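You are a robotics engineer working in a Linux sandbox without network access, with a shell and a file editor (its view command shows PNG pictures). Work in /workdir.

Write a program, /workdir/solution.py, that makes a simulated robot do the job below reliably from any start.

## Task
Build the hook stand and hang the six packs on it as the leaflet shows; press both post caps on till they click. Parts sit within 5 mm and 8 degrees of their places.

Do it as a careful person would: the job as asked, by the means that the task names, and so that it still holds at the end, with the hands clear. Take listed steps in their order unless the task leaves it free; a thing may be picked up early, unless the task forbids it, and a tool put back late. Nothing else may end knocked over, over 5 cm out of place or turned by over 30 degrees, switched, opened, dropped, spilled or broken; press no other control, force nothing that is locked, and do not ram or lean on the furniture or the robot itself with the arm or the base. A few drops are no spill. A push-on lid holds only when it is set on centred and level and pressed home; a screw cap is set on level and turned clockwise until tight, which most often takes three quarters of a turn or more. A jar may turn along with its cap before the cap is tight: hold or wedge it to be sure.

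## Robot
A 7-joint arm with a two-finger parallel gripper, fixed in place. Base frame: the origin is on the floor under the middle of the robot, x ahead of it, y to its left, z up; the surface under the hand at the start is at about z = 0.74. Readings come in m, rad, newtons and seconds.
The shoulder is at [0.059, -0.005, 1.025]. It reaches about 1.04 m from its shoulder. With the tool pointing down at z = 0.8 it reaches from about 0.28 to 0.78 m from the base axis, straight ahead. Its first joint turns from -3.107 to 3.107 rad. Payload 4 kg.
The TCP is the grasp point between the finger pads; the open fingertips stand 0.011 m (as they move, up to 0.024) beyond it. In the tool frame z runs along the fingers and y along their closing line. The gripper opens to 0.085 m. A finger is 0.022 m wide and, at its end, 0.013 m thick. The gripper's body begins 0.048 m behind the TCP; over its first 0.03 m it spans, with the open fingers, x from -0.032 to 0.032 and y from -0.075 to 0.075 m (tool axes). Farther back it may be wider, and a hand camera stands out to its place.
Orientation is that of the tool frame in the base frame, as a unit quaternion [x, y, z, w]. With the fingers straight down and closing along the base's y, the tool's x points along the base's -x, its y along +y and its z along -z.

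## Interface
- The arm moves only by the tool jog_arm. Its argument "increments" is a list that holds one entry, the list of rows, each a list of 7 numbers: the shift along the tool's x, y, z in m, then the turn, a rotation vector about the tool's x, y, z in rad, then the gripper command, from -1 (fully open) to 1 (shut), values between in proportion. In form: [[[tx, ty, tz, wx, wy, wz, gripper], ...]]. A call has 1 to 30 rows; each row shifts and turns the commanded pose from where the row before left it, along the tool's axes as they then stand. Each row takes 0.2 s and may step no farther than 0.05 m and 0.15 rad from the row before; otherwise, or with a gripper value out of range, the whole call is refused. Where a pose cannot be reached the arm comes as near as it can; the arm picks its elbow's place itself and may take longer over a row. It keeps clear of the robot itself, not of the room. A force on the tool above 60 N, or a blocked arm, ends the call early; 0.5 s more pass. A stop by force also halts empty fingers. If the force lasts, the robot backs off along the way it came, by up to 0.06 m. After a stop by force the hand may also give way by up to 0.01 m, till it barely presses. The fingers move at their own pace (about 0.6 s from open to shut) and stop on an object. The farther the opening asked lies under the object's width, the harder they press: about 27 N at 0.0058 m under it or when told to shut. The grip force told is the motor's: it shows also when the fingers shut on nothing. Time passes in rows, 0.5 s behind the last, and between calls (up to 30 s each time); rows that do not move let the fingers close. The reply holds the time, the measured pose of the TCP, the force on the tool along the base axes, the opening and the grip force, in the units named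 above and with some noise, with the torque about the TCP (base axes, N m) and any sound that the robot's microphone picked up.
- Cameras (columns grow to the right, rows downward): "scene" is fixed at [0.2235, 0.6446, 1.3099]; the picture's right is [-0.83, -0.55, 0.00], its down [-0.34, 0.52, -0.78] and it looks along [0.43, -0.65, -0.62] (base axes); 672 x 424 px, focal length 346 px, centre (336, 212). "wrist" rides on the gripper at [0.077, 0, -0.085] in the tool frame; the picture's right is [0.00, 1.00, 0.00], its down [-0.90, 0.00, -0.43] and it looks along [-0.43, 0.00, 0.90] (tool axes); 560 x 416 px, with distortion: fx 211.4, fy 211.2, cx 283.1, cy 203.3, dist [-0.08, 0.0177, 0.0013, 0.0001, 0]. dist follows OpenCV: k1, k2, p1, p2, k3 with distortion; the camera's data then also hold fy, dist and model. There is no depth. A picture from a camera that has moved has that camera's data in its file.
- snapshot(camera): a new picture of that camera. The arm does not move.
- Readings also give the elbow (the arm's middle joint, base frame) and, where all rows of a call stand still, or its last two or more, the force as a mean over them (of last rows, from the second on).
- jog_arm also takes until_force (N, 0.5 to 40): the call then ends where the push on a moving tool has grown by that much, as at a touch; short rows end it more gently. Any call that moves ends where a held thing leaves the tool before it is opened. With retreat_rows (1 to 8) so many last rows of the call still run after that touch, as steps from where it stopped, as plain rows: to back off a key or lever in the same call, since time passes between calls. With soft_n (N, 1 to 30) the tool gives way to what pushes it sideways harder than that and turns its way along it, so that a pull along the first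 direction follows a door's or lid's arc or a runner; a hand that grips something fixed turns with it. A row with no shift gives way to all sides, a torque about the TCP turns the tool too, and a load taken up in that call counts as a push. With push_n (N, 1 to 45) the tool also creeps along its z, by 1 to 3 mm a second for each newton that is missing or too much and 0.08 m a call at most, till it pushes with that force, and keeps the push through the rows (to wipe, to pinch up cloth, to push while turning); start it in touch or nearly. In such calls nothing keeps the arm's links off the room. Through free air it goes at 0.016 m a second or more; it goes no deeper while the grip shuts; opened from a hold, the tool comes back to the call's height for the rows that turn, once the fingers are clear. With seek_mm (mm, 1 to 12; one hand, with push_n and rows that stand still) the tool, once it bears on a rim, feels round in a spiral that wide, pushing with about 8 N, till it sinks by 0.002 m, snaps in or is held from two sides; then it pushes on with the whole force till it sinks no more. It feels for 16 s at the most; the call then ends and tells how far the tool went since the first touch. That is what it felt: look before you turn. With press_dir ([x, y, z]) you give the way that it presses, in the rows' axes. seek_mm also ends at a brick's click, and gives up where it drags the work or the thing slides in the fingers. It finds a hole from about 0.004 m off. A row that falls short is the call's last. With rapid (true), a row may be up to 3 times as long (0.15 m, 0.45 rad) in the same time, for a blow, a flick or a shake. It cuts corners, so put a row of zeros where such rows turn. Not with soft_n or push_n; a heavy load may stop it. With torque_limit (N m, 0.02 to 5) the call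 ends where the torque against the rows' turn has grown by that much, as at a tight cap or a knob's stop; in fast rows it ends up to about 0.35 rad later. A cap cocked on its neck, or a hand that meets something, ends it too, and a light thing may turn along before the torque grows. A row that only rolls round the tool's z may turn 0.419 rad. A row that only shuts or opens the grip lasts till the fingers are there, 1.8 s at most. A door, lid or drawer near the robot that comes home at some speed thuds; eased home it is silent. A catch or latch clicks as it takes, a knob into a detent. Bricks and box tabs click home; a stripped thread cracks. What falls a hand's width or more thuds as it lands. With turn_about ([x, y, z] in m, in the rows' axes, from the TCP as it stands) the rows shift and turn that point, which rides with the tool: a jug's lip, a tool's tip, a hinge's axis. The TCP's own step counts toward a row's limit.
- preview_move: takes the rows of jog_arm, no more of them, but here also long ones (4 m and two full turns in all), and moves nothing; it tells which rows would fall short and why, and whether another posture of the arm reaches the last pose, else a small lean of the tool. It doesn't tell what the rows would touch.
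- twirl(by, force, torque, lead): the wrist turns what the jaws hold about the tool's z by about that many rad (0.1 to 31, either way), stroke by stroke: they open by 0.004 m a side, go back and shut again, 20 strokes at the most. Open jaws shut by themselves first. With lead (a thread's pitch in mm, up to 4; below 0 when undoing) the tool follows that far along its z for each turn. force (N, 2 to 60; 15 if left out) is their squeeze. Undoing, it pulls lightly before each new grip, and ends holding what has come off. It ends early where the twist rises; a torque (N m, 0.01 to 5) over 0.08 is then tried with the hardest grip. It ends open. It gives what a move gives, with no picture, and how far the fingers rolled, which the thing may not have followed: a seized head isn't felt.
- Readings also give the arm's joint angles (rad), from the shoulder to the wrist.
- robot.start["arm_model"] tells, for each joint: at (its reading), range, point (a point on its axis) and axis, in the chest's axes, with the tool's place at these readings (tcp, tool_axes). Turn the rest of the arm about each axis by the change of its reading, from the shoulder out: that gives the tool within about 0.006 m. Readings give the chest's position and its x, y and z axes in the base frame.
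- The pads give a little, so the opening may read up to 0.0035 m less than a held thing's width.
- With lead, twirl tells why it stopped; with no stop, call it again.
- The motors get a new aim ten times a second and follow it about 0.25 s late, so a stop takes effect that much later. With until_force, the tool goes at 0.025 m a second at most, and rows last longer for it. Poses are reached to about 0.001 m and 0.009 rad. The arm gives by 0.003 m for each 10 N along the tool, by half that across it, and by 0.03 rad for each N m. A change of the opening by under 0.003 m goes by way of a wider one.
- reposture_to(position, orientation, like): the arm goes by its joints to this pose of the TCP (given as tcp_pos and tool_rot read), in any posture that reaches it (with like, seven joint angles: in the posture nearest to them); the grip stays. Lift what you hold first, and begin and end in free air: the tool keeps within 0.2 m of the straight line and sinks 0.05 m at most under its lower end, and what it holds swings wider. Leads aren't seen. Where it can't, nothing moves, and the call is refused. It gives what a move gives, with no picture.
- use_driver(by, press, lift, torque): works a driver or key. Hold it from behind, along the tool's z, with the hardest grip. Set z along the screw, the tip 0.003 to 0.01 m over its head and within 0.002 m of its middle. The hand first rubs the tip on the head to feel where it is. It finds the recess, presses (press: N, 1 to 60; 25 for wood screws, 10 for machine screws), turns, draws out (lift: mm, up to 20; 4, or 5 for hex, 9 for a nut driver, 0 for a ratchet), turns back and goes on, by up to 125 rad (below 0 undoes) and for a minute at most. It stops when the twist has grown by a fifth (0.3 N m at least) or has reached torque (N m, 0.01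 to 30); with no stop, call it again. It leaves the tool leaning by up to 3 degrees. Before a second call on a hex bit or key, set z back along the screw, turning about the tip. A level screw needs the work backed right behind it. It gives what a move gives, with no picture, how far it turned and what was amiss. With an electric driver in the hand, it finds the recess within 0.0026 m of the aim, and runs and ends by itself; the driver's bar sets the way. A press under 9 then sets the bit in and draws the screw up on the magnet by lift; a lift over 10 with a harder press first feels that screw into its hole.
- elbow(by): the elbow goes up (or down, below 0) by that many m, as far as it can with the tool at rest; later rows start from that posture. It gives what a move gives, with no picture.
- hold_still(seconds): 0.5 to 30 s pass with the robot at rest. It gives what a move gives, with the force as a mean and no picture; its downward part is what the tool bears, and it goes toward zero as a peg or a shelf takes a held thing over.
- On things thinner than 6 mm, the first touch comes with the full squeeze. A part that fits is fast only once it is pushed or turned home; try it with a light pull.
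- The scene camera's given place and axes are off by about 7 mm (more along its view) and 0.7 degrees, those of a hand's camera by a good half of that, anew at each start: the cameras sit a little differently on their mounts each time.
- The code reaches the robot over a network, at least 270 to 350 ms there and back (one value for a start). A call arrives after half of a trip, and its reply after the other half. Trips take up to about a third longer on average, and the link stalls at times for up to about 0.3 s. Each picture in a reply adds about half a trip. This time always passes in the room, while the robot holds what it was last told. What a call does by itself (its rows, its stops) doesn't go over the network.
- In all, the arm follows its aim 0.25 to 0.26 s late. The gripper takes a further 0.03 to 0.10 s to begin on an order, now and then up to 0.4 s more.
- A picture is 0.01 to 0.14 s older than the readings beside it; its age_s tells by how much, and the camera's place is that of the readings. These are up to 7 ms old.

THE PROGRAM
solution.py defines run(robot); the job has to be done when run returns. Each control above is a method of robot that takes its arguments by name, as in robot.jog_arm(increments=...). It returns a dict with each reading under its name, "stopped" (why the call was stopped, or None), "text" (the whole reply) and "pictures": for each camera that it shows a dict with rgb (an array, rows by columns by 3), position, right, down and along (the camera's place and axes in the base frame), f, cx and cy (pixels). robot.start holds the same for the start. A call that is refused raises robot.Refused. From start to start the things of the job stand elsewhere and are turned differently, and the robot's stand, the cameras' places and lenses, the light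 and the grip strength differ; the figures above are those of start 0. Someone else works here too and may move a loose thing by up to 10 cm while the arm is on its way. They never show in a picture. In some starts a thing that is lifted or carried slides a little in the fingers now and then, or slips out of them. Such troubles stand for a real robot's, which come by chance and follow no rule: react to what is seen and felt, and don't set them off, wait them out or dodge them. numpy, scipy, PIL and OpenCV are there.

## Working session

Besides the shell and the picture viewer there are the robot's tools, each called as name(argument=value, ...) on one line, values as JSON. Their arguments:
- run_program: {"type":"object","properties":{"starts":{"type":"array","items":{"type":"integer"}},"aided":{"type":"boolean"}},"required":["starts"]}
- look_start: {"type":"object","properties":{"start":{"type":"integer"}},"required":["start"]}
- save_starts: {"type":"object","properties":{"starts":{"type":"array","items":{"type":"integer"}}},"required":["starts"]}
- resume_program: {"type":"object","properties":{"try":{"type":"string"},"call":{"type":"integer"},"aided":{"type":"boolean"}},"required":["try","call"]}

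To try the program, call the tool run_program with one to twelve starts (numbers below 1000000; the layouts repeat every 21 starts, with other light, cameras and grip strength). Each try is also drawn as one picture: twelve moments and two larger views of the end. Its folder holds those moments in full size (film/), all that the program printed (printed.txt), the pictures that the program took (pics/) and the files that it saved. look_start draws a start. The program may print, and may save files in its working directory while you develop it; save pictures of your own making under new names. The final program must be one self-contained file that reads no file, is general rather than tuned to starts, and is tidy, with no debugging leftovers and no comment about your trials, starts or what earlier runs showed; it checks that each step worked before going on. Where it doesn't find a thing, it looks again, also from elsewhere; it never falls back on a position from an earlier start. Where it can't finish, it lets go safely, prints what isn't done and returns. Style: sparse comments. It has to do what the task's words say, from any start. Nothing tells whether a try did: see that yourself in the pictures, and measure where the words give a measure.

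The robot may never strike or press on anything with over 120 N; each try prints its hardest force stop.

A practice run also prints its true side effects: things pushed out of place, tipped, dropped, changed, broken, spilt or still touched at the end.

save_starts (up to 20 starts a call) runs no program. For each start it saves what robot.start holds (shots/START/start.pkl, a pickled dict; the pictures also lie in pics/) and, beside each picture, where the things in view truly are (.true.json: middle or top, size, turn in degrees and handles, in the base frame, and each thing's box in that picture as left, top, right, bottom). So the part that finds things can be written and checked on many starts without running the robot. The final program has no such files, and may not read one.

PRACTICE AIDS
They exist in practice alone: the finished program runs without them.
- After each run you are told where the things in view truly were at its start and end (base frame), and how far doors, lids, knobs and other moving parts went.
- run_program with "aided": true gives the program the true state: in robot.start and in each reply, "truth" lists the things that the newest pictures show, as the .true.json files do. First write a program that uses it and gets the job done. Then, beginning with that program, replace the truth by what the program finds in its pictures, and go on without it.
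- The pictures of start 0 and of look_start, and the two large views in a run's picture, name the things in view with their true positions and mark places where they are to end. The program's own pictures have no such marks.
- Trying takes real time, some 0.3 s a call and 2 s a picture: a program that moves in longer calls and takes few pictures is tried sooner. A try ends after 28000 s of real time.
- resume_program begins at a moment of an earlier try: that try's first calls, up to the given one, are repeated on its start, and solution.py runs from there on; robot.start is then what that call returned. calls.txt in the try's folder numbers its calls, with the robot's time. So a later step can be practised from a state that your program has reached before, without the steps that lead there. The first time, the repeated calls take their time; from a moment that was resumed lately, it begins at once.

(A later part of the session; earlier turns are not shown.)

```bash
cd /workdir && sed -n 1,380p src/i_work.py
```

```text
# ---------------------------------------------------------------- handling parts

STEADY = {'hook': [rot(X, 0.07)] + tilted(Y, 90, -90, 135, -135), 'cap': tilted(X, 0, 90), 'post': tilted(X, 0, 90),
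          'bar': tilted(X, 0, 90), 'sign': tilted(X, 0, 90)}
SITE = bulk(box(140, (28, 52), (0, 212)), box(105, (-62, 45), (78, 200)))
FINGERS = bulk(Solid(np.concatenate([solid.corners for solid in hand_solids(0)[:6:5]]) / MM))
PACK_RESTS = tilted(X, 0, 90) + tilted(Y, 90)


def varied(grips, cost, count):
    """The cheapest few grips that differ in the way that the hand points."""
    chosen = []
    for g in np.argsort(cost)[:np.isfinite(cost).sum()]:
        if all(np.abs(grips.T[g, :3, :3] - grips.T[k, :3, :3]).max() > 0.2 for k in chosen):
            chosen.append(g)
    return np.array(chosen[:count], int)


def grounded(kind, T):
    """T with the part's middle over the origin and its lowest point at that level."""
    T = pose(R=T[:3, :3]) @ pose(-kind.body.centre)
    return shifted(T, -Z * apply(T, kind.body.corners)[:, 2].min())


def turned_like(kind, T, like):
    middle = pose(kind.body.centre)
    return pose((T @ middle)[:3, 3], like[:3, :3]) @ inv(middle)


def barred(kind, T):
    """For each grip inf if the bench is in its way when the part rests as at T, else 0."""
    grips, poses = GRIPS[kind.name], grounded(kind, T) @ kind.some_twins
    room = [gap(hand_cloud(w), poses @ G, [(GROUND, np.eye(4))], 2 * MM).max() for G, w in zip(grips.T, grips.width)]
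    return np.where(np.array(room) > 1.5 * MM, 0, np.inf)


def cheapest(cost, stances, q):
    best = cost.argmin(0), np.arange(cost.shape[1])
    return cost[best], stances[best], q[best]


def upward(T):
    return np.stack([lifted(T, 45), T], -3)


class Handling(Scene):
    """Picking up, carrying and setting down. A path is a list of poses that lead a part to where it rests."""

    def __init__(self, robot):
        super().__init__(robot)
        self.shaken, self.grip = False, None

    def grip_costs(self, kind, path, things, firm=True):
        """For each grip its least cost on the path, with the tool's pose in the part's frame and the angles for that."""
        grips, twins = GRIPS[kind.name], kind.twins[:, None]
        cost, q = hold_costs(self.arm, path @ twins, grips.T, grips.width, things, grips.loose & firm)
        return cheapest(cost, twins @ grips.T, q)

    def skew_costs(self, part, things):
        """Like grip_costs, for a hand that is turned or leant off the part's faces: shutting it then turns the part."""
        grips, twins = GRIPS[part.kind.name], part.kind.some_twins[:, None]
        tools = part.T @ twins @ grips.T
        pads = tools[..., :3, 3] + tools[..., :3, 2] * (finger_tip(grips.width)[:, None] - 6) * MM
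        skews = tilted(Z, -30, -15, 15, 30) + tilted(unit(np.cross(part.centre, Z)), 10, 20)
        tools = np.concatenate([pose(pads) @ skew @ pose(-pads) @ tools for skew in skews])
        cost, q = hold_costs(self.arm, upward(np.eye(4))[None], tools.reshape(-1, 4, 4), np.tile(grips.width + 16, len(tools)),
                             things + [(part.kind.body, part.T)])
        return cheapest(cost.reshape(len(tools), -1) + 3, inv(part.T) @ tools, q.reshape(len(tools), -1, 7))

    def free_spots(self, part, count, shun):
        """Places on the bench with room round them, the handiest first."""
        grid = np.array([(x, y, 0) for x in range(-160, 330, 20) for y in range(-740, 250, 20)]) * MM
        things = self.obstacles(part)[1:] + [(bulk(box(150, (-110, 75), 50)), self.stand)]
        spots, costs = [], []
        for floor in (0, 8 * MM):
            points = apply(self.tray, grid) + Z * floor
            room = np.min([shape.depth(apply(inv(T), points + Z * 2 * MM)).min(1) for shape, T in things
                           if not floor or shape not in (TRAY, BOARD)], 0)
            if floor:
                room = np.minimum(room, np.minimum(np.minimum(grid[:, 0] + 0.04, 0.125 - grid[:, 0]), 0.115 - np.abs(grid[:, 1])))
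            for p, r in zip(points[room > 0.03], room[room > 0.03]):
                if shun is None or np.linalg.norm(p - shun) > 0.17:
                    spots.append(p)
                    costs.append(((np.hypot(*p[:2]) - 0.5) / 0.15) ** 2 - 40 * min(r, 0.085) + np.linalg.norm(p - part.centre))
        chosen = []
        for k in np.argsort(costs):
            if all(np.linalg.norm(spots[k] - p) > 0.07 for p in chosen):
                chosen.append(spots[k])
        return chosen[:count]

    def stopovers(self, part, shun=None):
        """For each way of resting, the poses in which the part can be set down, each with its twins."""
        kind = part.kind
        for spots, rest in itertools.product(np.array_split(self.free_spots(part, 16, shun), 4), STEADY.get(kind.name, PACK_RESTS)):
            T = grounded(kind, rest)
            yaws = np.arange(0, 360 if rest[2, 2] < 0.5 else 360 / len(kind.twins), 30) * DEG
            poses = (pose(np.reshape(spots, (-1, 1, 3))) @ rot(Z, yaws) @ T).reshape(-1, 4, 4)
            clear = gap(shape_cloud(kind.body), lifted(poses, 7), self.obstacles(part), 10 * MM) > 4 * MM
            x, y, z = np.moveaxis(apply(inv(self.tray) @ poses, kind.body.corners), -1, 0)
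            poses = poses[clear & (x.min(1) > -0.195) & ((z.min(1) < 4 * MM) | (np.abs(y).max(1) < 0.115))]
            if len(poses):
                yield poses[:, None] @ kind.some_twins

    def stop_costs(self, stops, grips, widths, things):
        """The cost of each grip at each twin of each stopover."""
        cost = hold_costs(self.arm, upward(stops.reshape(-1, 4, 4)), grips, widths, things)[0]
        lying = np.arccos(np.clip(stops[..., 2, 2], -1, 1))
        return cost.reshape(*stops.shape[:2], len(grips)) + 0.6 * lying[..., None]

    def pick_costs(self, part, path, *gone):
        grips, things = GRIPS[part.kind.name], self.obstacles(part, *gone)
        cost, stance, q = self.grip_costs(part.kind, path, things)
        if ((cost + grips.cost).min() > 4.5 or part.failed) and not part.slot:
            options = self.grip_costs(part.kind, path, things, False), self.skew_costs(part, things)
            cost, stance, q = cheapest(*map(np.array, zip(*options)))
        for g in part.failed:
            cost = cost + 2 * (np.abs(grips.T[:, :3, :3] - grips.T[g, :3, :3]).max((1, 2)) < 0.3)
        return cost + grips.cost, stance, q

    def plan(self, part, pick, place_cost, shun):
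        """The cheapest way to bring the part on: its cost, the first grip, and a stopover or None.

        pick and place_cost are what each grip costs where the part is and where it is to go.
        """
        grips, things = GRIPS[part.kind.name], self.obstacles(part) + [(SITE, self.stand)]
        g = (pick + np.minimum(place_cost, 99)).argmin()
        cost, stop = pick[g] + place_cost[g] if shun is None else np.inf, None
        indirect = np.minimum(place_cost, 8 + barred(part.kind, np.eye(4))) if cost > 7 else None
        for tried, stops in enumerate(self.stopovers(part, shun) if cost > 7 else ()):
            if cost < (9 if tried < 3 else 13) and tried:
                break
            onward = (place_cost if stops[0, 0, 2, 2] > 0.5 else indirect) + grips.cost
            unusable = barred(part.kind, stops[0, 0])
            down, up = varied(grips, pick + unusable, 6), varied(grips, onward + unusable, 10)
            if not len(down):
                continue
            first = self.stop_costs(stops, grips.T[down], grips.width[down], things) + pick[down]
            total, able = np.full(len(stops), 30.0), np.isfinite(first).any((1, 2))
            if len(up) and able.any():
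                second = self.stop_costs(stops[able], grips.T[up], grips.width[up], things) + onward[up]
                total[able] = np.minimum(second.min((1, 2)), 30)
            total += 2 + first.min((1, 2))
            k = total.argmin()
            if total[k] < cost:
                twin, j = divmod(first[k].argmin(), len(down))
                cost, g, stop = total[k], down[j], stops[k, twin]
        return cost, g, stop

    def pushes(self, part, way):
        """Poses of the shut hand, just short of a part, from which it would push that squarely along the way."""
        def room(ahead=0):
            return gap(cloud, inv(shifted(tools, way * ahead * MM)) @ part.T, [(FINGERS, np.eye(4))], 15 * MM) / MM

        count, cloud = 3000, shape_cloud(part.kind.body)
        leans = RANDOM.normal(size=(count, 3)) * (0.4, 0.3, 0) - Y * np.clip(2.5 * np.hypot(*part.centre[:2]) - 1.3, 0, 1)
        tips = rot(Z, heading(part.centre)) @ pose(R=turn(leans)) @ rot(X, np.pi) @ rot(Z, RANDOM.uniform(-np.pi, np.pi, count))
        points = RANDOM.choice(apply(part.T, cloud.points.reshape(-1, 3)), count) + RANDOM.normal(size=(count, 3)) * 5 * MM
        tools = pose(points - way * 30 * MM) @ tips @ at(z=-finger_tip(0))
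        tools = shifted(tools, np.outer(points[:, 2] - apply(tools, FINGERS.corners)[..., 2].min(1), Z))
        tools = tools[self.arm.kin.guesses(tools)[1] & (points[:, 2] > TABLE + 2 * MM)]
        for _ in range(4):
            tools = shifted(tools, np.outer(room() - 6, way) * MM)
        tools = tools[room(11) < -2]
        for back in (0, 20, 40):
            tools = tools[gap(hand_cloud(0), tools @ at(z=-back), [(part.kind.body, part.T)], 5 * MM) > 4 * MM]
        return tools

    def nudges(self, part):
        """Ways to slide a loose part, as cost, tool pose, angles and shift."""
        kind, things = part.kind, self.obstacles(part)
        for way in rot(Z, np.arange(16) * np.pi / 8)[:, :3, 0]:
            steps = np.outer(range(0, 90, 5), way) * MM
            room = gap(shape_cloud(kind.body), shifted(lifted(part.T, 3), steps), things[1:], 30 * MM)
            ends = [k for k in (4, 9, 16) if room[:k + 1].min() > min(room[0], 0) - 1 * MM]
            tools = self.pushes(part, way) if ends else ()
            for k in ends if len(tools) else ():
                cost, q = (row[0] for row in hold_costs(self.arm, pose(steps[k + 1::-1])[None], tools, np.zeros(len(tools)), things))
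                cost += 4 * np.abs(np.cross(way, tools[:, :3, 3] + tools[:, :3, 2] * 20 * MM - part.centre)[:, 2]) / kind.body.radius
                for back in (25, BACK):
                    cost[gap(hand_cloud(0), shifted(tools @ at(z=-back), steps[k]), things, 3 * MM) < 2 * MM] = np.inf
                best, centre = cost.argmin(), part.centre + steps[k]
                if np.isfinite(cost[best]):
                    grip = self.grip_costs(kind, upward(shifted(part.T, steps[k])), things, False)[0] + GRIPS[kind.name].cost
                    place = 3 * self.hazard(centre[None])[0] - 100 * room[k] + 30 * abs(np.hypot(*centre[:2]) - 0.55)
                    yield cost[best] + min(grip.min(), 14) + place, tools[best], q[best], steps[k]

    def nudge(self, part):
        """Slides a part that is hard to grip to a better place with the shut fingertips; says whether it could."""
        arm, best = self.arm, min(self.nudges(part), key=lambda option: option[0], default=None)
        note('nudge', part.kind.name, best and best[0], best and best[3])  #dbg
        if not best:
            return False
        _, tool, q, shift = best
        play = unit(shift) * 6 * MM
        part.duds.append(part.centre)
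        arm.fingers(0)
        arm.approach(tool @ at(z=-BACK), q)
        if arm.line(tool, until_force=5, step=0.01):
            arm.line(shifted(tool, play + shift), until_force=6, step=0.004)
            part.T = shifted(part.T, (arm.T[:3, 3] - tool[:3, 3] - play) * (1, 1, 0))
            note('nudged', bool(arm.stopped), (arm.T[:3, 3] - tool[:3, 3]) * 1000, arm.force)  #dbg
            arm.line(shifted(arm.T, -play))
        arm.line(arm.T @ at(z=-BACK))
        return True

    def roomiest(self, openings, way):
        """The first of the openings that leaves the hand room on its way, else the one that leaves most."""
        return max(openings, key=lambda w: gap(hand_cloud(w), way, self.obstacles()[1:], 3.5 * MM).min())

    def pick(self, part, path, g, stance, q):
        """Takes hold of the part with grip g, the tool at stance in the part's frame, and runs the path backwards.

        Says whether the part sits in the fingers as the grip has it; a hand that comes askew may fail to turn it.
        """
        arm, kind = self.arm, part.kind
        grip, width = GRIPS[kind.name].T[g], GRIPS[kind.name].width[g]
        way = np.array([part.T @ stance @ at(z=-back) for back in (0, 15, 30, BACK)])
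        wide = self.roomiest(width + np.array((22, 16, 12, 8, 28)), way)
        arm.fingers(wide)
        arm.approach(way[-1], q)
        pic = arm.look()
        judge = self.judge(kind, part.pics + [pic], part)
        T = judge.trim(part.T, judge.pics)[0]
        here, mark = judge.fit(T, [pic])
        note('pick', kind.name, g, mark, np.array(kind.off(here, T)) * 1000, twist(inv(part.T) @ T) * 1000, part=(part, T))  #dbg
        if mark < min(part.least, SURE) or kind.off(here, T)[0] > 5 * MM:
            raise part.missed('the part has moved')
        T = turned_like(kind, T, part.T) if part.slot else self.settled(part, kind.aligned(T, part.T))
        path, part.T, goal = T @ inv(part.T) @ path, T, T @ stance
        deepest = goal @ at(z=3 * (width == 2 * ROD_RADIUS))
        arm.line(goal @ at(z=15 - BACK))
        arm.line(deepest, until_force=5, step=0.01)
        blocked = arm.stopped and apply(inv(arm.T), goal[:3, 3])[2] > 3 * MM
        if not arm.stopped:
            arm.settle(deepest)
        if not blocked:
            arm.fingers(0)
        note('grip', blocked, width, arm.opening, arm.reply['finger_force'], arm.force, twist(inv(goal) @ arm.T) * 1000)  #dbg
        square, askew = arm.opening < width + 2.5, kind.off(goal @ inv(grip), T)[1] > 0.1
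        if blocked or arm.opening < max(width - 4.5, 1) or not (square or askew and arm.opening < width + 12):
            part.failed.append(g)
            arm.fingers(wide)
            arm.line(goal @ at(z=-BACK))
            raise part.missed('the fingers did not get hold of the part')
        hold = grip @ untwist(twist(inv(goal) @ arm.T) * [1, 0, 1, 0, 1, 0]) if square else inv(T) @ arm.T
        self.held, self.grip, arm.load = part, g, (kind.body, inv(hold))
        self.vacate(part)
        if not arm.line(*(path[-2::-1] @ inv(T) @ arm.T), until_force=15, step=0.01):
            note('stuck', arm.stopped, arm.force)  #dbg
            arm.pause()
            part.failed.append(g)
            arm.line(goal, until_force=5, step=0.01)
            self.release()
            raise part.missed('the part is caught')
        part.least, part.duds = SURE, []
        if self.slipped():
            self.check_hold(arm.look())
            arm.line(lifted(arm.T, 35), until_force=10)
        return square

    def slipped(self):
        """Whether the fingers have come to hold a thinner piece of the part."""
        return self.arm.opening < GRIPS[self.held.kind.name].width[self.grip] - 4.5

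    def vacate(self, part):
        if part.slot:
            part.slot.part, part.slot.done, self.shaken = None, False, True
        part.slot = None

    def bring(self, path, twins):
        """Carries the held part to the start of the path; gives the twin of it that is to be run."""
        arm = self.arm
        paths, grip = path @ np.array(twins)[:, None], inv(arm.load[1])
        cost, q = hold_costs(arm, paths, grip[None], [round(arm.opening)], self.obstacles(), need=0.3 * MM)
        k = cost[:, 0].argmin()
        if not np.isfinite(cost[k, 0]):
            raise Trouble('the part cannot be put there as it is held')
        arm.approach(paths[k, 0] @ grip, q[k, 0])
        return twins[k]

    def check_hold(self, pic):
        """Sees whether the part has slid or swung in the fingers; gives the share of its edges that were found."""
        def attempt(start, aside, slide, spin, reach, favour):
            plumb = pose(tool[:3, 3], axes_from(down, np.cross(tool[:3, 1], down)))
            A, share = fit(kind.edges, start, [pic], (aside, 0.3, slide, 0.3, spin, 0.3), plumb, reach=reach)
            return [(share + favour, A)] * (share > 0.4)

        kind, tool = self.held.kind, pic.tool
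        T, down = tool @ self.arm.load[1], unit(tool[:3, 1] * tool[2, 1] - Z)
        slides = shifted(T, np.outer(range(0, 70, 5), down) * MM)
        if self.slipped():
            room = gap(hand_cloud(self.arm.opening + 4), inv(slides) @ tool, [(kind.body, np.eye(4))])
            slides = slides[np.argmax(room > -0.5 * MM):]
        T = slides[0]
        tight, share = fit(kind.edges, T, [pic], (0.7, 0.2, 0.7, 0.3, 1, 0.3), tool)
        found = [(share + 0.06, tight)] + attempt(T, 1.2, 0.6, 1, 6, 0.06) + attempt(T, 5, 5, 8, 24, -0.06)
        for start in slides[:5]:
            found += attempt(start, 0.6, 2.5, 1.2, 8, 0.03)
        share, best = max(found, key=lambda f: f[0] - 15 * kind.off(f[1], T)[0])
        if share < CERTAIN:
            for start in slides[1:7]:
                found += attempt(start, 2, 2.5, 3, 10, 0)
            for start in (T @ kind.mistaken).reshape(-1, 4, 4) if kind.name == 'post' else ():
                found += attempt(start, 0.6, 2.5, 1.2, 0, -0.05)
            pads = tool @ at(z=finger_tip(self.arm.opening) - 6)
            for swing in tilted(Y, *both_ways(20, 40, 60, 80)):
                found += attempt(pads @ swing @ inv(pads) @ T, 5, 5, 8, 24, -0.08)
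            share, best = max(found, key=lambda f: f[0])
        note('in hand', found[0][0], share, twist(inv(tool) @ best @ inv(self.arm.load[1])) * 1000, part=(self.held, best))  #dbg
        self.arm.load = (kind.body, inv(tool) @ best)
        return share

    def release(self):
        arm, part = self.arm, self.held
        arm.ease()
        part.T, part.pics = arm.T @ arm.load[1], []
        wide = self.roomiest(arm.opening + np.array((10, 8, 6)), arm.T @ np.array([at(z=-back) for back in (0, 15, 30)]))
        arm.load = self.held = None
        arm.fingers(wide)
        arm.line(arm.T @ at(z=-25), until_force=8, step=0.01)
        arm.line(arm.T @ at(z=25 - BACK))

    def set_down(self, T):
        arm = self.arm
        self.bring(upward(lifted(T, 3)), [np.eye(4)])
        self.check_hold(arm.look())
        tool = T @ inv(arm.load[1])
        if arm.line(lifted(tool, 12), until_force=4):
            arm.line(lifted(tool, -45), until_force=2, step=0.002)
        note('set down', arm.stopped, twist(inv(T) @ arm.T @ arm.load[1]) * 1000)  #dbg
        self.release()

    def set_aside(self):
        """Sets the held part down at the best free place, if need be in a way in which it will tip over."""
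        arm, part = self.arm, self.held
        part.T, part.doubts = arm.T @ arm.load[1], 3
        for stops in self.stopovers(part):
            cost = self.stop_costs(lifted(stops, 3), inv(arm.load[1])[None], [round(arm.opening)], self.obstacles())
            if np.isfinite(cost.min()):
                return self.set_down(stops.reshape(-1, 4, 4)[cost.argmin()])
        low = apply(part.T, part.kind.body.corners)[:, 2].min()
        poses = np.array([pose(spot + Z * (0.06 - low)) @ rot(Z, yaw) @ pose(-part.centre * [1, 1, 0]) @ arm.T
                          for spot in self.free_spots(part, 4, None) for yaw in np.arange(8) * np.pi / 4])
        k, q = arm.choose(poses, np.arange(len(poses)) // 8 * 0.3)
        if k is not None:
            arm.travel(q)
        self.let_down()

    def let_down(self):
        self.arm.line(lifted(self.arm.T, -400), until_force=2, step=0.005)
        self.release()

    def empty_hand(self):
        """After trouble: leaves the hand empty. Gives the part that fell from it, if one did."""
        arm = self.arm
        for put in (self.set_aside, self.set_aside, self.let_down):
            with contextlib.suppress(Trouble):
                arm.pause()
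                if arm.load:
                    put()
            if not arm.load:
                break
        fallen, self.held, arm.load = self.held, None, None
        if fallen:
            fallen.T, fallen.last = None, arm.T[:3, 3]
        if fallen and fallen.kind.name == 'post':
            with contextlib.suppress(Trouble):
                arm.line(lifted(arm.T, 60), until_force=8)
        return fallen


# ---------------------------------------------------------------- the job

class Slot:
    """A place on the stand: the kind of part, where it ends in the stand's frame, and how far above it sets off."""

    def __init__(self, step, name, x, y, z, rise=0):
        self.step, self.kind, self.goal, self.rise = step, KINDS[name], at(x, y, z), rise
```

```bash
cd /workdir && sed -n 380,750p src/i_work.py
```

```text
        self.step, self.kind, self.goal, self.rise = step, KINDS[name], at(x, y, z), rise
        self.hangs, self.clips, self.column = not rise, name in ('hook', 'sign'), x
        self.part, self.done = None, False


COLUMNS = (('blue', -80), ('orange', 0), ('green', 80))
CLIPPED = dict(loose=(1.5, 1, 1, 1, 1, 2), pivot=Z * CLIP_DEPTH * MM)
DROOP = at(z=CLIP_DEPTH) @ rot(X, 0.045) @ at(z=-CLIP_DEPTH)
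SLIDE = 15 * MM
PATIENCE = 40
TIME_ALLOWED = 6000


def leaflet_steps():
    return ([Slot('a post', 'post', x, POST_Y, POST_Z, 90) for x in (-POST_X, POST_X)]
            + [Slot('the notched bar', 'bar', 0, POST_Y, BAR_Z, 56)]
            + [Slot('a post cap', 'cap', x, POST_Y, CAP_Z, 25) for x in (-POST_X, POST_X)]
            + [Slot('a hook', 'hook', x, POST_Y, CLIP_Z, 40) for _, x in COLUMNS]
            + [Slot(f'the {row} {colour} pack', colour, x, y, PACK_Z)
               for row, y in (('rear', 9), ('front', -25)) for colour, x in COLUMNS]
            + [Slot('the header sign', 'sign', 0, POST_Y, CLIP_Z, 42)])


class Job(Handling):
    def __init__(self, robot):
        super().__init__(robot)
        self.slots = leaflet_steps()

    def hook_of(self, slot):
        return next(s.part for s in self.slots if s.kind.name == 'hook' and s.column == slot.column)

    def later(self, slot):
        return [s.part for s in self.slots[self.slots.index(slot) + 1:] if s.part]

    def in_front(self, slot):
        """The packs that have to be off before the slot can be filled or emptied."""
        return [part for part in self.later(slot) if part.slot.hangs and part.slot.column == slot.column]

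    def free_peg(self, part):
        """The rearmost empty slot for a pack on a hook that is up."""
        return next((s for s in self.slots if s.kind is part.kind and s.hangs and not s.part and self.hook_of(s)), None)

    def berths(self, part):
        """A lost pack may still hang somewhere on its hook."""
        slot = self.free_peg(part)
        if not slot:
            return super().berths(part)
        _, _, bend, _, rest = self.way_in(slot)
        places = between(rest, lifted(bend, -5), 2 if slot.goal[1, 3] > 0 else 1)
        return [T for T in [*places[::-1], rest] if np.linalg.norm((T[:3, 3] - part.last)[:2]) < 0.08]

    def locate(self, part):
        """A pack that turns out to hang on its hook is not loose: it can only come off along the rod."""
        super().locate(part)
        slot = self.free_peg(part)
        if slot and part.T[2, 2] > 0.85 and HOOK.depth(apply(inv(self.hook_of(slot).T) @ part.T, [Z * HOLE_Z * MM])).min() < 8 * MM:
            slot.part, part.slot = part, slot
            raise Trouble('a pack hangs out of place')

    def way_in(self, slot):
        if not slot.hangs:
            return self.top @ slot.goal @ np.array([at(z=slot.rise), at()])
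        root, bend, tip, rest = apply(self.hook_of(slot).T, np.r_[ROD, [(0, slot.goal[1, 3] / MM - POST_Y, ROD[0, 2])]] * MM)
        R = axes_from(Z, np.cross(root - bend, Z))
        holes = [tip - R[:, 1] * 35 * MM, tip - R[:, 1] * 3 * MM, bend + Z * MM, rest, rest - Z * (HOLE_RADIUS - ROD_RADIUS - 1) * MM]
        return np.array([pose(hole, R) @ at(z=-HOLE_Z) for hole in holes])

    def way_out(self, part):
        """The path by which a part came to where it is."""
        if not part.slot:
            return upward(part.T)
        if not part.slot.hangs:
            return np.array([lifted(part.T, part.slot.rise), part.T])
        return np.array([*(part.kind.aligned(T, part.T) for T in self.way_in(part.slot)[:3]), lifted(part.T, 4), part.T])

    def blocker(self, cost, point, suspects):
        """One of the fewest suspects whose going brings cost(*gone) down; those on the stand go only if they must."""
        far = {part: np.linalg.norm(part.centre - point) - part.kind.body.radius for part in suspects if not part.lost
               and (not part.slot or part.slot.hangs or part.slot.clips)}
        gone = sorted([part for part in sorted(far, key=far.get)[:9] if far[part] < 0.17],
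                      key=lambda part: (self.slots.index(part.slot) if part.slot else 99, -far[part]))
        least = cost(*gone)
        for part in list(gone) if np.isfinite(least) else ():
            others = [other for other in gone if other is not part]
            now = cost(*others)
            if now < (30 if part.slot else max(least + 3, 7)):
                gone, least = others, now if part.slot else least
        return gone[-1] if gone and np.isfinite(least) else None

    def take(self, part, place_cost, shun=None, depth=0):
        """Picks the part up, or else moves what is in its way; says whether it is now held as place_cost wishes."""
        path = self.way_out(part)
        pick, stance, q = self.pick_costs(part, path)
        if pick.min() > 9 and depth < 2:
            other = self.blocker(lambda *gone: self.pick_costs(part, path, *gone)[0].min(), part.centre,
                                 self.loose() + self.later(part.slot) if part.slot else [p for p in self.parts if p is not part])
            note('blocked', part.kind.name, pick.min(), other and other.kind.name)  #dbg
            if other:
                self.move(other, part.centre, depth + 1)
                return False
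        if not part.slot and (not np.isfinite(pick.min()) or len(part.duds) % 3 == 2) and self.nudge(part):
            return False
        if not np.isfinite(pick.min()):
            raise part.missed('there is no room for the hand')
        cost, g, stop = self.plan(part, pick, place_cost, shun)
        note('plan', part.kind.name, cost, g, stop is not None, np.isfinite(place_cost).sum(), place_cost.min())  #dbg
        if not self.pick(part, path, g, stance[g], q[g]) or not np.isfinite(cost):
            self.set_aside()
        elif stop is not None:
            self.set_down(stop)
        return self.held is not None

    def move(self, part, point, depth=0):
        """Takes a step towards having the part stand free, away from the point."""
        if part.slot:
            part = ([part] + self.in_front(part.slot))[-1]
        else:
            self.locate(part)
            self.check_neighbours(part)
        note('move', part.kind.name, bool(part.slot))  #dbg
        self.take(part, np.zeros(len(GRIPS[part.kind.name].T)), point, depth)

    def fetch(self, slot):
        """Takes a step towards having a part for the slot in hand; says whether it is, and held so that it can go in."""
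        def place_costs(*gone):
            return self.grip_costs(kind, way_in, self.obstacles(*gone))[0]

        def effort(part):
            if part.lost:
                return 60
            if kind.name == 'post':
                return np.linalg.norm(part.centre - way_in[-1, :3, 3])
            pick = self.pick_costs(part, upward(part.T))[0]
            return min((pick + place_cost).min(), pick.min() + 8, 50)

        kind, way_in = slot.kind, self.way_in(slot)
        choice, place_cost = [part for part in self.loose() if part.kind is kind], place_costs()
        part = min(choice, key=effort) if len(choice) > 1 else choice[0]
        self.locate(part)
        self.check_neighbours(part)
        place_cost, point = place_costs(part), apply(way_in[-1], kind.body.centre)
        other = next((other for other in self.loose(part) if not other.lost
                      and gap(shape_cloud(kind.body), way_in, [(other.kind.body, other.T)]).min() < 8 * MM), None)
        if not other and place_cost.min() > 7:
            other = self.blocker(lambda *gone: place_costs(part, *gone).min(), point, self.loose(part) + self.later(slot))
        if other:
            self.move(other, point)
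            return False
        if not np.isfinite(place_cost.min()):
            raise Trouble('the hand cannot get to its place')
        return self.take(part, place_cost)

    def push_in(self, slot, tools):
        """Pushes the held part down into its slot; says whether it got to the bottom, as far as touch can tell."""
        def push(aside):
            arm.line(shifted(tools[-1], along * aside + down * slack), until_force=22 if cap else 10, step=0.004)
            note('in', aside * 1000, bool(arm.stopped), twist(inv(tools[-1]) @ arm.T) * 1000, arm.force, arm.clicked)  #dbg
            return short()

        def probe(aside):
            arm.line(*[shifted(tools[-1], along * x - down * (max(depths.values()) + 7 * MM))
                       for x in ((arm.aim[:3, 3] - tools[-1, :3, 3]) @ along, aside)], until_force=10, step=0.005)
            return push(aside)

        def short():
            return (tools[-1, :3, 3] - arm.T[:3, 3]) @ down

        arm, cap, along, down = self.arm, slot.kind.name == 'cap', self.top[:3, 0], -self.top[:3, 2]
        arm.clicked, slack = False, 2 * SLIDE if slot.kind.name == 'post' else SLIDE
        depths = {0: push(0)}
        if cap and arm.clicked:
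            return True
        if depths[0] < SLIDE / 2 - slack:
            return False
        if slot.clips and 3 * MM < depths[0] < SLIDE:
            # Either it stands on a tooth of the bar or it has slid in the fingers.
            for aside in np.array((4, -4, 8, -8)) * MM:
                depths[aside] = probe(aside)
                if depths[aside] < depths[0] - 3 * MM:
                    return True
            return probe(0) < max(depths.values()) - 2 * MM
        if short() > 3 * MM:
            before, stuck = arm.T, short()
            arm.jog(np.zeros((3, 6)), push_n=14, seek_mm=5, press_dir=(down @ arm.T[:3, :3]).tolist())
            if short() > stuck - 1.5 * MM:
                arm.line(before)
            note('seek', arm.stopped, short() * 1000, arm.force, arm.clicked)  #dbg
        return (arm.clicked or short() < 6 * MM) if cap else short() < slack

    def thread(self, tools):
        """Runs the held pack along its hook; says whether it got to its place."""
        arm = self.arm
        before = between(tools[0], tools[1], 4)[2]
        if arm.line(before, until_force=3):
            arm.settle(before, [0 * X, apply(arm.load[1], Z * HOLE_Z * MM)])
        arm.line(*tools[1:], until_force=3, step=0.005)
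        note('thread', bool(arm.stopped), (arm.T[:3, 3] - tools[-1, :3, 3]) @ self.stand[:3, :3] * 1000, arm.force)  #dbg
        return np.linalg.norm(arm.T[:2, 3] - tools[-1, :2, 3]) < 2 * MM

    def seat(self, slot):
        arm, sure = self.arm, False
        for _ in range(3):
            twin = self.bring(self.way_in(slot), slot.kind.twins)
            pic, before = arm.look(), arm.load[1]
            if self.check_hold(pic) < 0.4 and len(self.held.failed) < 2:
                self.held.failed.append(self.grip)
                raise Trouble('the part is not held as it should be')
            if apart(before, arm.load[1])[1] > 8 * DEG:
                continue
            if not sure and not self.check_stand([pic]):
                sure = True
                continue
            tools = self.way_in(slot) @ twin @ inv(arm.load[1])
            arm.line(tools[0], until_force=5)
            if not slot.hangs:
                arm.settle(tools[0], [0 * X, arm.load[1][:3, 3]])
            if self.thread(tools) if slot.hangs else self.push_in(slot, tools):
                slot.part, self.held.slot = self.held, slot
                return self.release()
            arm.pause()
            behind = [T for T in tools[-2::-1] if not slot.hangs or (T[:3, 3] - arm.T[:3, 3]) @ self.stand[:3, 1] < 0]
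            arm.line(*behind or [tools[0]], until_force=15, step=0.01)
            sure = False
        raise Trouble('the part does not go in')

    def press(self, slot):
        """Presses a cap home with the shut fingertips."""
        arm, grip = self.arm, at(z=20 + finger_tip(0)) @ rot(X, np.pi)
        paths = upward(self.top @ slot.goal) @ np.array(ROUND)[:, None]
        cost, q = hold_costs(arm, paths, grip[None], [0], self.obstacles(slot.part))
        k = cost[:, 0].argmin()
        if not np.isfinite(cost[k, 0]):
            raise Trouble('the cap is out of reach')
        arm.fingers(0)
        arm.approach(paths[k, 0] @ grip, q[k, 0])
        arm.line(lifted(paths[k, 1], -10) @ grip, until_force=5, step=0.004)
        if arm.stopped:
            arm.jog(np.zeros((8, 6)), push_n=32)
        note('press', arm.stopped, (arm.T[2, 3] - (paths[k, 1] @ grip)[2, 3]) * 1000, arm.force, arm.clicked)  #dbg
        arm.line(paths[k, 0] @ grip)

    def sight(self, slot, pics, *starts):
        """Where the pictures show a slot's part, its mark, and whether it sits well."""
        kind = slot.kind
        goal = self.way_in(slot)[-1] @ (DROOP if kind.name == 'hook' else at(z=-1) if slot.hangs else at())
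        judge = self.judge(kind, pics, slot.part)
        starts += (goal @ kind.mistaken[-1, 0],) * (kind.name == 'post')
        T, mark = max([judge.trim(goal, pics, **(CLIPPED if slot.clips else {}))] + [judge.trim(T, pics) for T in starts],
                      key=lambda f: f[1])
        far, angle = kind.off(T, goal)
        note('sight', kind.name, mark, far * 1000, angle / DEG, twist(inv(goal) @ kind.aligned(T, goal)) * 1000, part=(slot.part, T))  #dbg
        good = mark > 0.2 and far < 3.8 * MM and angle < 5.5 * DEG
        if slot.hangs and angle < 15 * DEG:
            T = turned_like(kind, T, goal)
        return goal if good and kind.name != 'hook' else T, mark, good

    def verify(self, slot, pics):
        """Sees whether a part sits in its slot, from more sides if need be; one that is not there at all is lost."""
        part = slot.part
        for again in (False, True):
            if again:
                pics = pics + self.portraits(part, 2, 0.8, pics)
                self.check_stand(pics)
            self.follow_lean(pics)
            if slot.hangs:
                hook = self.hook_of(slot)
                T, mark, good = self.sight(hook.slot, pics)
                hook.T = T if good else hook.T
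            T, mark, slot.done = self.sight(slot, pics, *[part.T] * again)
            if slot.done:
                break
        part.T, part.pics = T, pics
        if mark < 0.2:
            for other in self.in_front(slot) * (slot.kind.name == 'hook') + [part]:
                self.vacate(other)
                other.T, other.last = None, other.centre

    def fill(self, slot):
        """Takes the next step towards having the slot filled."""
        note('---', slot.step)  #dbg
        if slot.part or self.in_front(slot):
            return self.move(slot.part or self.in_front(slot)[-1], self.stand[:3, 3])
        if not self.fetch(slot):
            return
        self.seat(slot)
        cap = slot.kind.name == 'cap'
        for _ in range(2):
            if cap and not self.arm.clicked:
                self.press(slot)
        clicked, pics = self.arm.clicked, self.portraits(slot.part, 2, 0.7)
        self.verify(slot, pics)
        if cap and slot.part:
            slot.done = clicked
        for other in self.slots:
            if other.hangs and other.done and other is not slot and abs(other.column - slot.column) < 100:
                _, mark, good = self.sight(other, pics)
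                self.shaken |= mark > 0.35 and not good
        self.shaken |= all(s.done for s in self.slots)

    def review(self):
        """Looks over all that hangs on the bar."""
        note('review')  #dbg
        for slot in self.slots:
            if slot.clips and slot.part:
                pics = self.portraits(slot.part, 2, 0.7)
                for part in [slot.part] + self.in_front(slot):
                    if part.slot:
                        self.verify(part.slot, pics)
        self.shaken = False

    def endangered(self, part):
        """Whether a loose part is where the stand will be, or could hardly be gripped once that is up."""
        if np.linalg.norm(part.centre - self.stand[:3, 3]) > 0.33:
            return False
        free, built = (self.grip_costs(part.kind, upward(part.T), self.fixed + [(BASE, self.stand)] + site)[0].min()
                       for site in ([], [(SITE, self.stand)]))
        note('site', part.kind.name, free, built)  #dbg
        return built > free + 2.5 or gap(shape_cloud(part.kind.body), part.T[None], [(SITE, self.stand)])[0] < 10 * MM

    def advance(self):
        """Does the next thing that needs doing."""
        if self.shaken:
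            return self.review()
        for part in self.loose():
            if part.doubts and not part.lost:
                part.doubts = part.doubts - 1 if self.endangered(part) else 0
                if part.doubts:
                    return self.move(part, self.stand[:3, 3])
        self.fill(next(slot for slot in self.slots if not slot.done))

    def build(self):
        most, patience, reason = 0, PATIENCE, 'the work gets no further'
        while self.shaken or not all(slot.done for slot in self.slots):
            if patience < 0 or self.arm.reply['time_s'] > TIME_ALLOWED:
                raise Trouble(reason)
            try:
                self.advance()
            except (Trouble, ValueError) as trouble:
                note('TROUBLE', trouble, self.arm.stopped, *[traceback.format_exc()] * isinstance(trouble, ValueError))  #dbg
                print(f'Setback at {self.arm.reply["time_s"]:.0f} s: {trouble}.')
                patience -= 12 if isinstance(trouble, Missing) else 3
                reason, self.shaken, fallen = str(trouble), True, self.empty_hand()
                if fallen:
                    with contextlib.suppress(Trouble):
                        self.locate(fallen)
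            done = sum(slot.done for slot in self.slots)
            most, patience = (done, PATIENCE) if done > most else (most, patience - 1)

    def withdraw(self):
        """Lets go of what is held and takes the hand up, clear of everything."""
        self.empty_hand()
        if self.stand is not None:
            self.arm.view(self.stand[:3, 3], 0.48)


def run(robot):
    job = Job(robot)
    try:
        job.survey()
        job.build()
    except Exception as trouble:
        note('STOPPED', traceback.format_exc())  #dbg
        print(f'Stopped: {trouble}. Not done:', ', '.join(slot.step for slot in job.slots if not slot.done))
    try:
        job.withdraw()
    except Exception as trouble:
        print(f'The hand could not be taken clear: {trouble}.')
```

```bash
cd /workdir && cat src/f_arm.py
```

```text
# ---------------------------------------------------------------- the arm

class Trouble(Exception):
    """A step did not go as planned."""


class NoWay(Trouble):
    """The arm cannot get there from where it is."""


class Missing(Trouble):
    """A search of the whole bench has not found the thing."""


MAST = [(bulk(upright(-55, 165, (740, 1700), 78)), np.eye(4))]
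COLUMN = MAST + [(bulk(upright(60, 0, (740, 1080), 55), box((-130, 140), 130, (680, 745))), np.eye(4))]
GIVE = 0.3 * MM
WAYS = np.array([Z] + [turn(Z * k * 2 * np.pi / n) @ turn(Y * slant) @ Z
                       for slant, n in ((0.26, 4), (0.52, 8), (0.8, 8)) for k in range(n)])


class Arm:
    def __init__(self, robot, obstacles, clutter, hazard):
        self.robot, self.obstacles, self.clutter, self.hazard = robot, obstacles, clutter, hazard
        self.kin = Kinematics(robot.start)
        self.lens = Lens()
        self.command, self.load, self.clicked, self.bias = -1.0, None, False, np.zeros(3)
        self.note(robot.start)

    def note(self, reply, aim=None):
        """Takes in a reply. aim is the commanded pose, where that is known."""
        self.reply, self.stopped = reply, reply['stopped']
        self.T = pose(reply['tcp_pos'] + self.bias, Rotation.from_quat(reply['tool_rot']).as_matrix())
        self.q = np.array(reply['joint angles'])
        self.opening = reply['opening'] / MM
        self.force = np.array(reply['contact_force'])
        self.aim = shifted(self.T, -self.force * GIVE) if aim is None or self.stopped else aim
        self.clicked = self.clicked or 'snap' in str(reply.get('heard'))
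        if self.load and self.opening < 1:
            self.load = None
            raise Trouble('the part left the fingers')
        return reply

    def jog(self, rows, **options):
        aim = None if 'push_n' in options else functools.reduce(np.matmul, untwist(np.array(rows)), self.aim)
        try:
            self.note(self.robot.jog_arm(increments=[[[*map(float, row), self.command] for row in rows]], **options), aim)
        except self.robot.Refused as refusal:
            raise Trouble(f'a move was refused: {refusal}') from None

    def follow(self, poses, **options):
        """Runs through the poses, one a row; says whether it got to the end."""
        rows = [twist(inv(a) @ b) for a, b in zip([self.aim, *poses], poses)]
        for k in range(0, len(rows), 30):
            self.jog(rows[k:k + 30], **options)
            if self.stopped:
                return False
        return True

    def line(self, *goals, step=0.025, **options):
        poses = [self.aim]
        for goal in goals:
            far, angle = apart(poses[-1], goal)
            poses += list(between(poses[-1], goal, int(max(far / step, angle / 0.1)) + 1))
        return self.follow(poses[1:], **options)

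    def settle(self, goal, points=((0, 0, 0),), within=0.7 * MM):
        """Trims the pose till the given points of the tool are where the goal puts them."""
        for _ in range(2):
            if np.linalg.norm(apply(self.T, points) - apply(goal, points), axis=1).max() < within:
                break
            self.jog([0.7 * twist(inv(self.T) @ goal), np.zeros(6)])

    def ease(self):
        """Gives way to what pushes on the tool."""
        for _ in range(4):
            if np.linalg.norm(self.force) > 3:
                self.line(shifted(self.aim, self.force * GIVE))

    def fingers(self, opening):
        self.command = float(np.clip(1 - opening / 42.5, -1, 1))
        self.jog(np.zeros((1, 6)))

    def pause(self):
        self.note(self.robot.hold_still(seconds=0.5), self.aim)

    def look(self):
        self.pause()
        pic = Picture(self.robot.snapshot(camera='wrist')['pictures']['wrist'], self.lens, self.opening)
        error = pic.tool[:3, 3] - self.T[:3, 3]
        self.bias, self.T, self.aim = self.bias + error, shifted(self.T, error), shifted(self.aim, error)
        return pic

    def body_gap(self, T, things, enough, opening=None):
        least = gap(hand_cloud(self.opening if opening is None else opening), T, things, enough)
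        if self.load:
            least = np.minimum(least, gap(shape_cloud(self.load[0]), T @ self.load[1], things, enough))
        return least

    def room(self, q, enough=20 * MM):
        """The least gap between the room and the arm, the hand and its load, for each set of angles."""
        things = self.obstacles()
        T, joints, _ = self.kin.forward(q)
        return np.minimum(arm_gap(joints, things + MAST), self.body_gap(T, things + COLUMN, enough))

    def sweep(self, a, b):
        return a + np.linspace(0, 1, int(np.abs(b - a) @ [45, 45, 25, 35, 15, 20, 8]) + 3)[:, None] * (b - a)

    def free(self, a, b, margin):
        """Whether the straight join keeps its distance from all that is known and, but for its ends, stays high."""
        q = self.sweep(a, b)
        T = self.kin.forward(q)[0]
        ends = [(k, np.linalg.norm(T[:, :3, 3] - T[k, :3, 3], axis=1), np.linalg.norm(T[:, :2, 3] - T[k, :2, 3], axis=1))
                for k in (0, -1)]
        over = self.body_gap(T, self.clutter(), 1 * MM)
        if (over < np.minimum.reduce([0 * over] + [over[k] - 10 * MM + 1.0 * aside for k, _, aside in ends])).any():
            return False
        least = self.room(q, margin)
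        need = np.minimum.reduce([np.full(len(q), margin)] + [least[k] - 1 * MM + 0.25 * far for k, far, _ in ends])
        return bool((least >= need - 1e-9).all())

    def lifts(self, q):
        """Postures over and behind the one given, and one high in the open."""
        T = self.kin.forward(q[None])[0][0]
        inward = -unit(T[:3, 3] * [1, 1, 0]) * max(np.hypot(*T[:2, 3]) - 0.42, 0)
        poses = np.array([shifted(T, Z * up + inward * share) for up, share in
                          ((0.05, 0), (0.12, 0), (0.2, 0), (0.08, 0.3), (0.16, 0.5), (0.22, 0.9))]
                         + [T @ at(z=-50), shifted(T @ at(z=-70), Z * 0.07)])
        near, reached = self.kin.solve(poses, np.tile(q, (len(poses), 1)), 10, relax=False)
        return [*near[reached & (np.abs(near - q).max(1) < 1.3)], np.array([heading(T[:3, 3]), 0.1, 0, 1.55, 0, 1.15, q[6]])]

    def escape(self, q):
        """Postures that work their way from q up into the open, found by trial."""
        chain = [q]
        for _ in range(8):
            T, x = self.kin.forward(chain[-1][None])[0][0], RANDOM.normal(size=(40, 6)) * np.repeat([0.03, 0.15], 3)
            near, reached = self.kin.solve(pose(T[:3, 3] + x[:, :3] + 0.02 * Z, turn(x[:, 3:]) @ T[:3, :3]),
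                                           chain[-1] + RANDOM.normal(size=(40, 7)) * 0.1, 10, relax=False)
            worth = np.where(reached, 3 * self.room(near, 0.05) + x[:, 2] - 0.03 * self.kin.strain(near), -np.inf)
            chain += itertools.islice((near[k] for k in np.argsort(-worth)[:10] if self.free(chain[-1], near[k], 4 * MM)), 1)
        return chain[1:]

    def link(self, nodes, margin):
        """The shortest chain of free joins from the first of the postures to the second, or None."""
        nodes = np.array(nodes)
        nodes = nodes[(self.room(nodes) > 3 * MM) | (np.arange(len(nodes)) < 2)]
        cost, checked = np.abs(nodes[:, None] - nodes) @ [1, 1, 0.5, 1, 0.3, 0.4, 0.1], set()
        if self.load:
            s = np.array([0.1, 0.3, 0.5, 0.7, 0.9])[:, None, None, None]
            T = self.kin.forward((nodes[:, None] * s + nodes * (1 - s)).reshape(-1, 7))[0]
            cost *= 1 + self.hazard(apply(T @ self.load[1], self.load[0].centre)).reshape(-1, *cost.shape).mean(0)
        cost += 0.7
        while True:
            far, before = csgraph.dijkstra(cost, indices=1, return_predecessors=True)
            if not np.isfinite(far[0]):
                return None
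            chain = [0]
            while chain[-1] != 1:
                chain.append(before[chain[-1]])
            for a, b in zip(chain, chain[1:]):
                if (a, b) not in checked and not self.free(nodes[a], nodes[b], margin):
                    cost[a, b] = cost[b, a] = np.inf
                    break
                checked.add((a, b))
            else:
                return nodes[chain[1:]]

    def route(self, goal):
        nodes = [self.q, goal, *self.lifts(self.q), *self.lifts(goal)]
        for margin, trials in ((25, 0), (10, 0), (10, 1), (4, 1)):
            for q in (self.q, goal) * trials:
                nodes += self.escape(q)
            chain = self.link(nodes, margin * MM)
            if chain is not None:
                return chain
        raise NoWay('no free way for the arm')

    def swing(self, goal, depth=0):
        """Goes by the joints, in as many stretches as the controller needs to take it straight."""
        T = self.kin.forward(self.sweep(self.q, goal))[0]
        p, middle = T[:, :3, 3], (self.q + goal) / 2
        chord = unit(p[-1] - p[0])
        off = np.linalg.norm(p - p[0] - np.outer(np.clip((p - p[0]) @ chord, 0, np.linalg.norm(p[-1] - p[0])), chord), axis=1)
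        if depth > 2 or off.max() < 0.15 and p[:, 2].min() > p[[0, -1], 2].min() - 0.035:
            try:
                self.note(self.robot.reposture_to(position=(p[-1] - self.bias).tolist(), like=goal.tolist(),
                                                  orientation=Rotation.from_matrix(T[-1, :3, :3]).as_quat().tolist()), T[-1])
            except self.robot.Refused:
                if depth > 1:
                    raise NoWay('the arm found no way') from None
            else:
                if self.stopped:
                    raise Trouble('the arm was stopped on its way')
                return
        self.swing(middle, depth + 1)
        self.swing(goal, depth + 1)

    def travel(self, goal):
        for q in self.route(goal):
            self.swing(q)

    def approach(self, T, q):
        """Travels to the pose T, in a posture like q."""
        near, reached = self.kin.solve(T[None], q[None], 10, relax=False)
        if not reached[0]:
            raise Trouble('a pose is out of reach')
        self.travel(near[0])

    def choose(self, poses, costs, margin=15 * MM):
        """The cheapest of the poses that is reached with room to spare, and its angles."""
        q, cost = self.kin.postures(poses, self.q)
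        cost = cost + np.asarray(costs)[:, None]
        order = [k for k in np.argsort(cost, axis=None) if np.isfinite(cost.flat[k])]
        for s in range(0, len(order), 12):
            some = q.reshape(-1, 7)[order[s:s + 12]]
            good = np.nonzero(self.room(some, margin) >= margin)[0]
            if len(good):
                return order[s + good[0]] // q.shape[1], some[good[0]]
        return None, None

    def view(self, target, distance, wish=Z, slant=0.0, roll=None, besides=(), hiders=(), length=0 * X):
        """Takes a picture of target from about that far and from the way wished, unlike the pictures besides.

        Gives None where the camera cannot get there.
        """
        if not self.load and self.opening < 80 and self.body_gap(self.T[None], self.obstacles(), 10 * MM, 85)[0] > 8 * MM:
            self.fingers(85)
        inward = heading(-target)
        poses, costs = [], []
        for way in WAYS @ turn(Z * inward).T:
            cost = 2.5 * abs(np.arccos(min(way @ unit(wish), 1)) - slant) + 4 * abs(way[:2] @ length[:2])
            cost += sum(4 * np.exp(-(np.linalg.norm(way - unit(pic.T[:3, 3] - target)) / 0.5) ** 2) for pic in besides)
            around = target + 0.012 * np.array([X, -X, Y, -Y, Z])
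            cost += sum(3 * shape.blocks(apply(inv(T), target + way * distance), apply(inv(T), around)).mean() for shape, T in hiders)
            for spin, scale in itertools.product(np.arange(-3, 5) * np.pi / 4, (1, 1.25, 1.6)):
                yaw = (inward if roll is None else roll) + spin
                poses.append(pose(target + way * distance * scale, axes_from(-way, np.array([-np.sin(yaw), np.cos(yaw), 0]))))
                costs.append(cost + (0.2 if roll is None else 1.0) * abs(spin) + 3 * (scale - 1))
        poses = np.array(poses) @ rot(X, -0.1) @ inv(MOUNT)
        costs = np.array(costs) + 60 * np.maximum(-self.body_gap(poses, self.clutter(), 1 * MM), 0)
        for _ in range(4):
            k, q = self.choose(poses, costs, 22 * MM)
            if k is None:
                break
            try:
                self.travel(q)
                return self.look()
            except NoWay:
                costs[np.linalg.norm(poses[:, :3, 3] - poses[k, :3, 3], axis=1) < 0.06] += 10
        note('no view', target)  #dbg
        return None
```

```bash
cd /workdir && ls runs/025_start190 | head -20 && cat runs/025_start190/printed.txt | head -30 && cat tmp/pc.py
```

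```text
calls.txt
film
film.png
pics
printed.txt
solution.py
Setback at 1625 s: no free way for the arm.
Setback at 1736 s: no free way for the arm.
Setback at 1853 s: no free way for the arm.
Setback at 1969 s: no free way for the arm.
Setback at 2085 s: no free way for the arm.
Setback at 2201 s: no free way for the arm.
Setback at 2314 s: no free way for the arm.
Setback at 2428 s: no free way for the arm.
Stopped: no free way for the arm. Not done: the front orange pack, the front green pack, the header sign
import sys,glob,os,cv2,numpy as np
run=sys.argv[1]; a,b=int(sys.argv[2]),int(sys.argv[3])
snaps=[int(l.split()[0]) for l in open(f'runs/{run}/calls.txt') if l.strip().endswith('snapshot')]
fs=sorted(glob.glob(f'runs/{run}/pics/*_wrist.png'),key=lambda f:int(os.path.basename(f).split('_')[0]))
fs=fs[len(fs)-len(snaps):] if len(fs)>=len(snaps) else fs
print(len(snaps),len(fs))
ims=[]
for k,f in zip(snaps,fs):
    if a<=k<=b:
        im=cv2.imread(f)[20:340,80:480].copy(); cv2.putText(im,str(k),(5,20),0,.7,(255,0,255),2); ims.append(im)
ims+=[ims[0]*0]*(-len(ims)%4)
cv2.imwrite('tmp/a.png',np.vstack([np.hstack(ims[i:i+4]) for i in range(0,len(ims),4)]))
```

```bash
cd /workdir && ls runs/025_start190/film && grep -n "" runs/025_start190/calls.txt | sed -n '1,3p' && awk '$0 ~ /snapshot/ {print}' runs/025_start190/calls.txt | sed -n '95,130p' | tr '\n' ';'
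```

```text
00_0s.png
01_62s.png
02_153s.png
03_254s.png
04_400s.png
05_616s.png
06_848s.png
07_1107s.png
08_1363s.png
09_1678s.png
10_2070s.png
11_2459s.png
1:1 0.9 s jog_arm
2:2 9.3 s reposture_to
3:3 11.2 s reposture_to
574 1302.2 s snapshot;578 1311.7 s snapshot;582 1324.6 s snapshot;586 1334.6 s snapshot;591 1343.8 s snapshot;601 1361.6 s snapshot;613 1382.5 s snapshot;617 1393.6 s snapshot;622 1408.4 s snapshot;626 1416.4 s snapshot;629 1421.6 s snapshot;633 1429.2 s snapshot;637 1435.0 s snapshot;641 1444.6 s snapshot;645 1450.2 s snapshot;650 1461.6 s snapshot;653 1467.5 s snapshot;656 1472.9 s snapshot;661 1486.3 s snapshot;667 1500.9 s snapshot;673 1520.6 s snapshot;677 1529.0 s snapshot;681 1538.4 s snapshot;685 1547.4 s snapshot;688 1558.2 s snapshot;691 1564.9 s snapshot;695 1577.4 s snapshot;699 1586.4 s snapshot;703 1596.4 s snapshot;707 1605.3 s snapshot;712 1614.0 s snapshot;729 1654.8 s snapshot;733 1662.5 s snapshot;737 1668.2 s snapshot;741 1677.8 s snapshot;745 1683.3 s snapshot;
```

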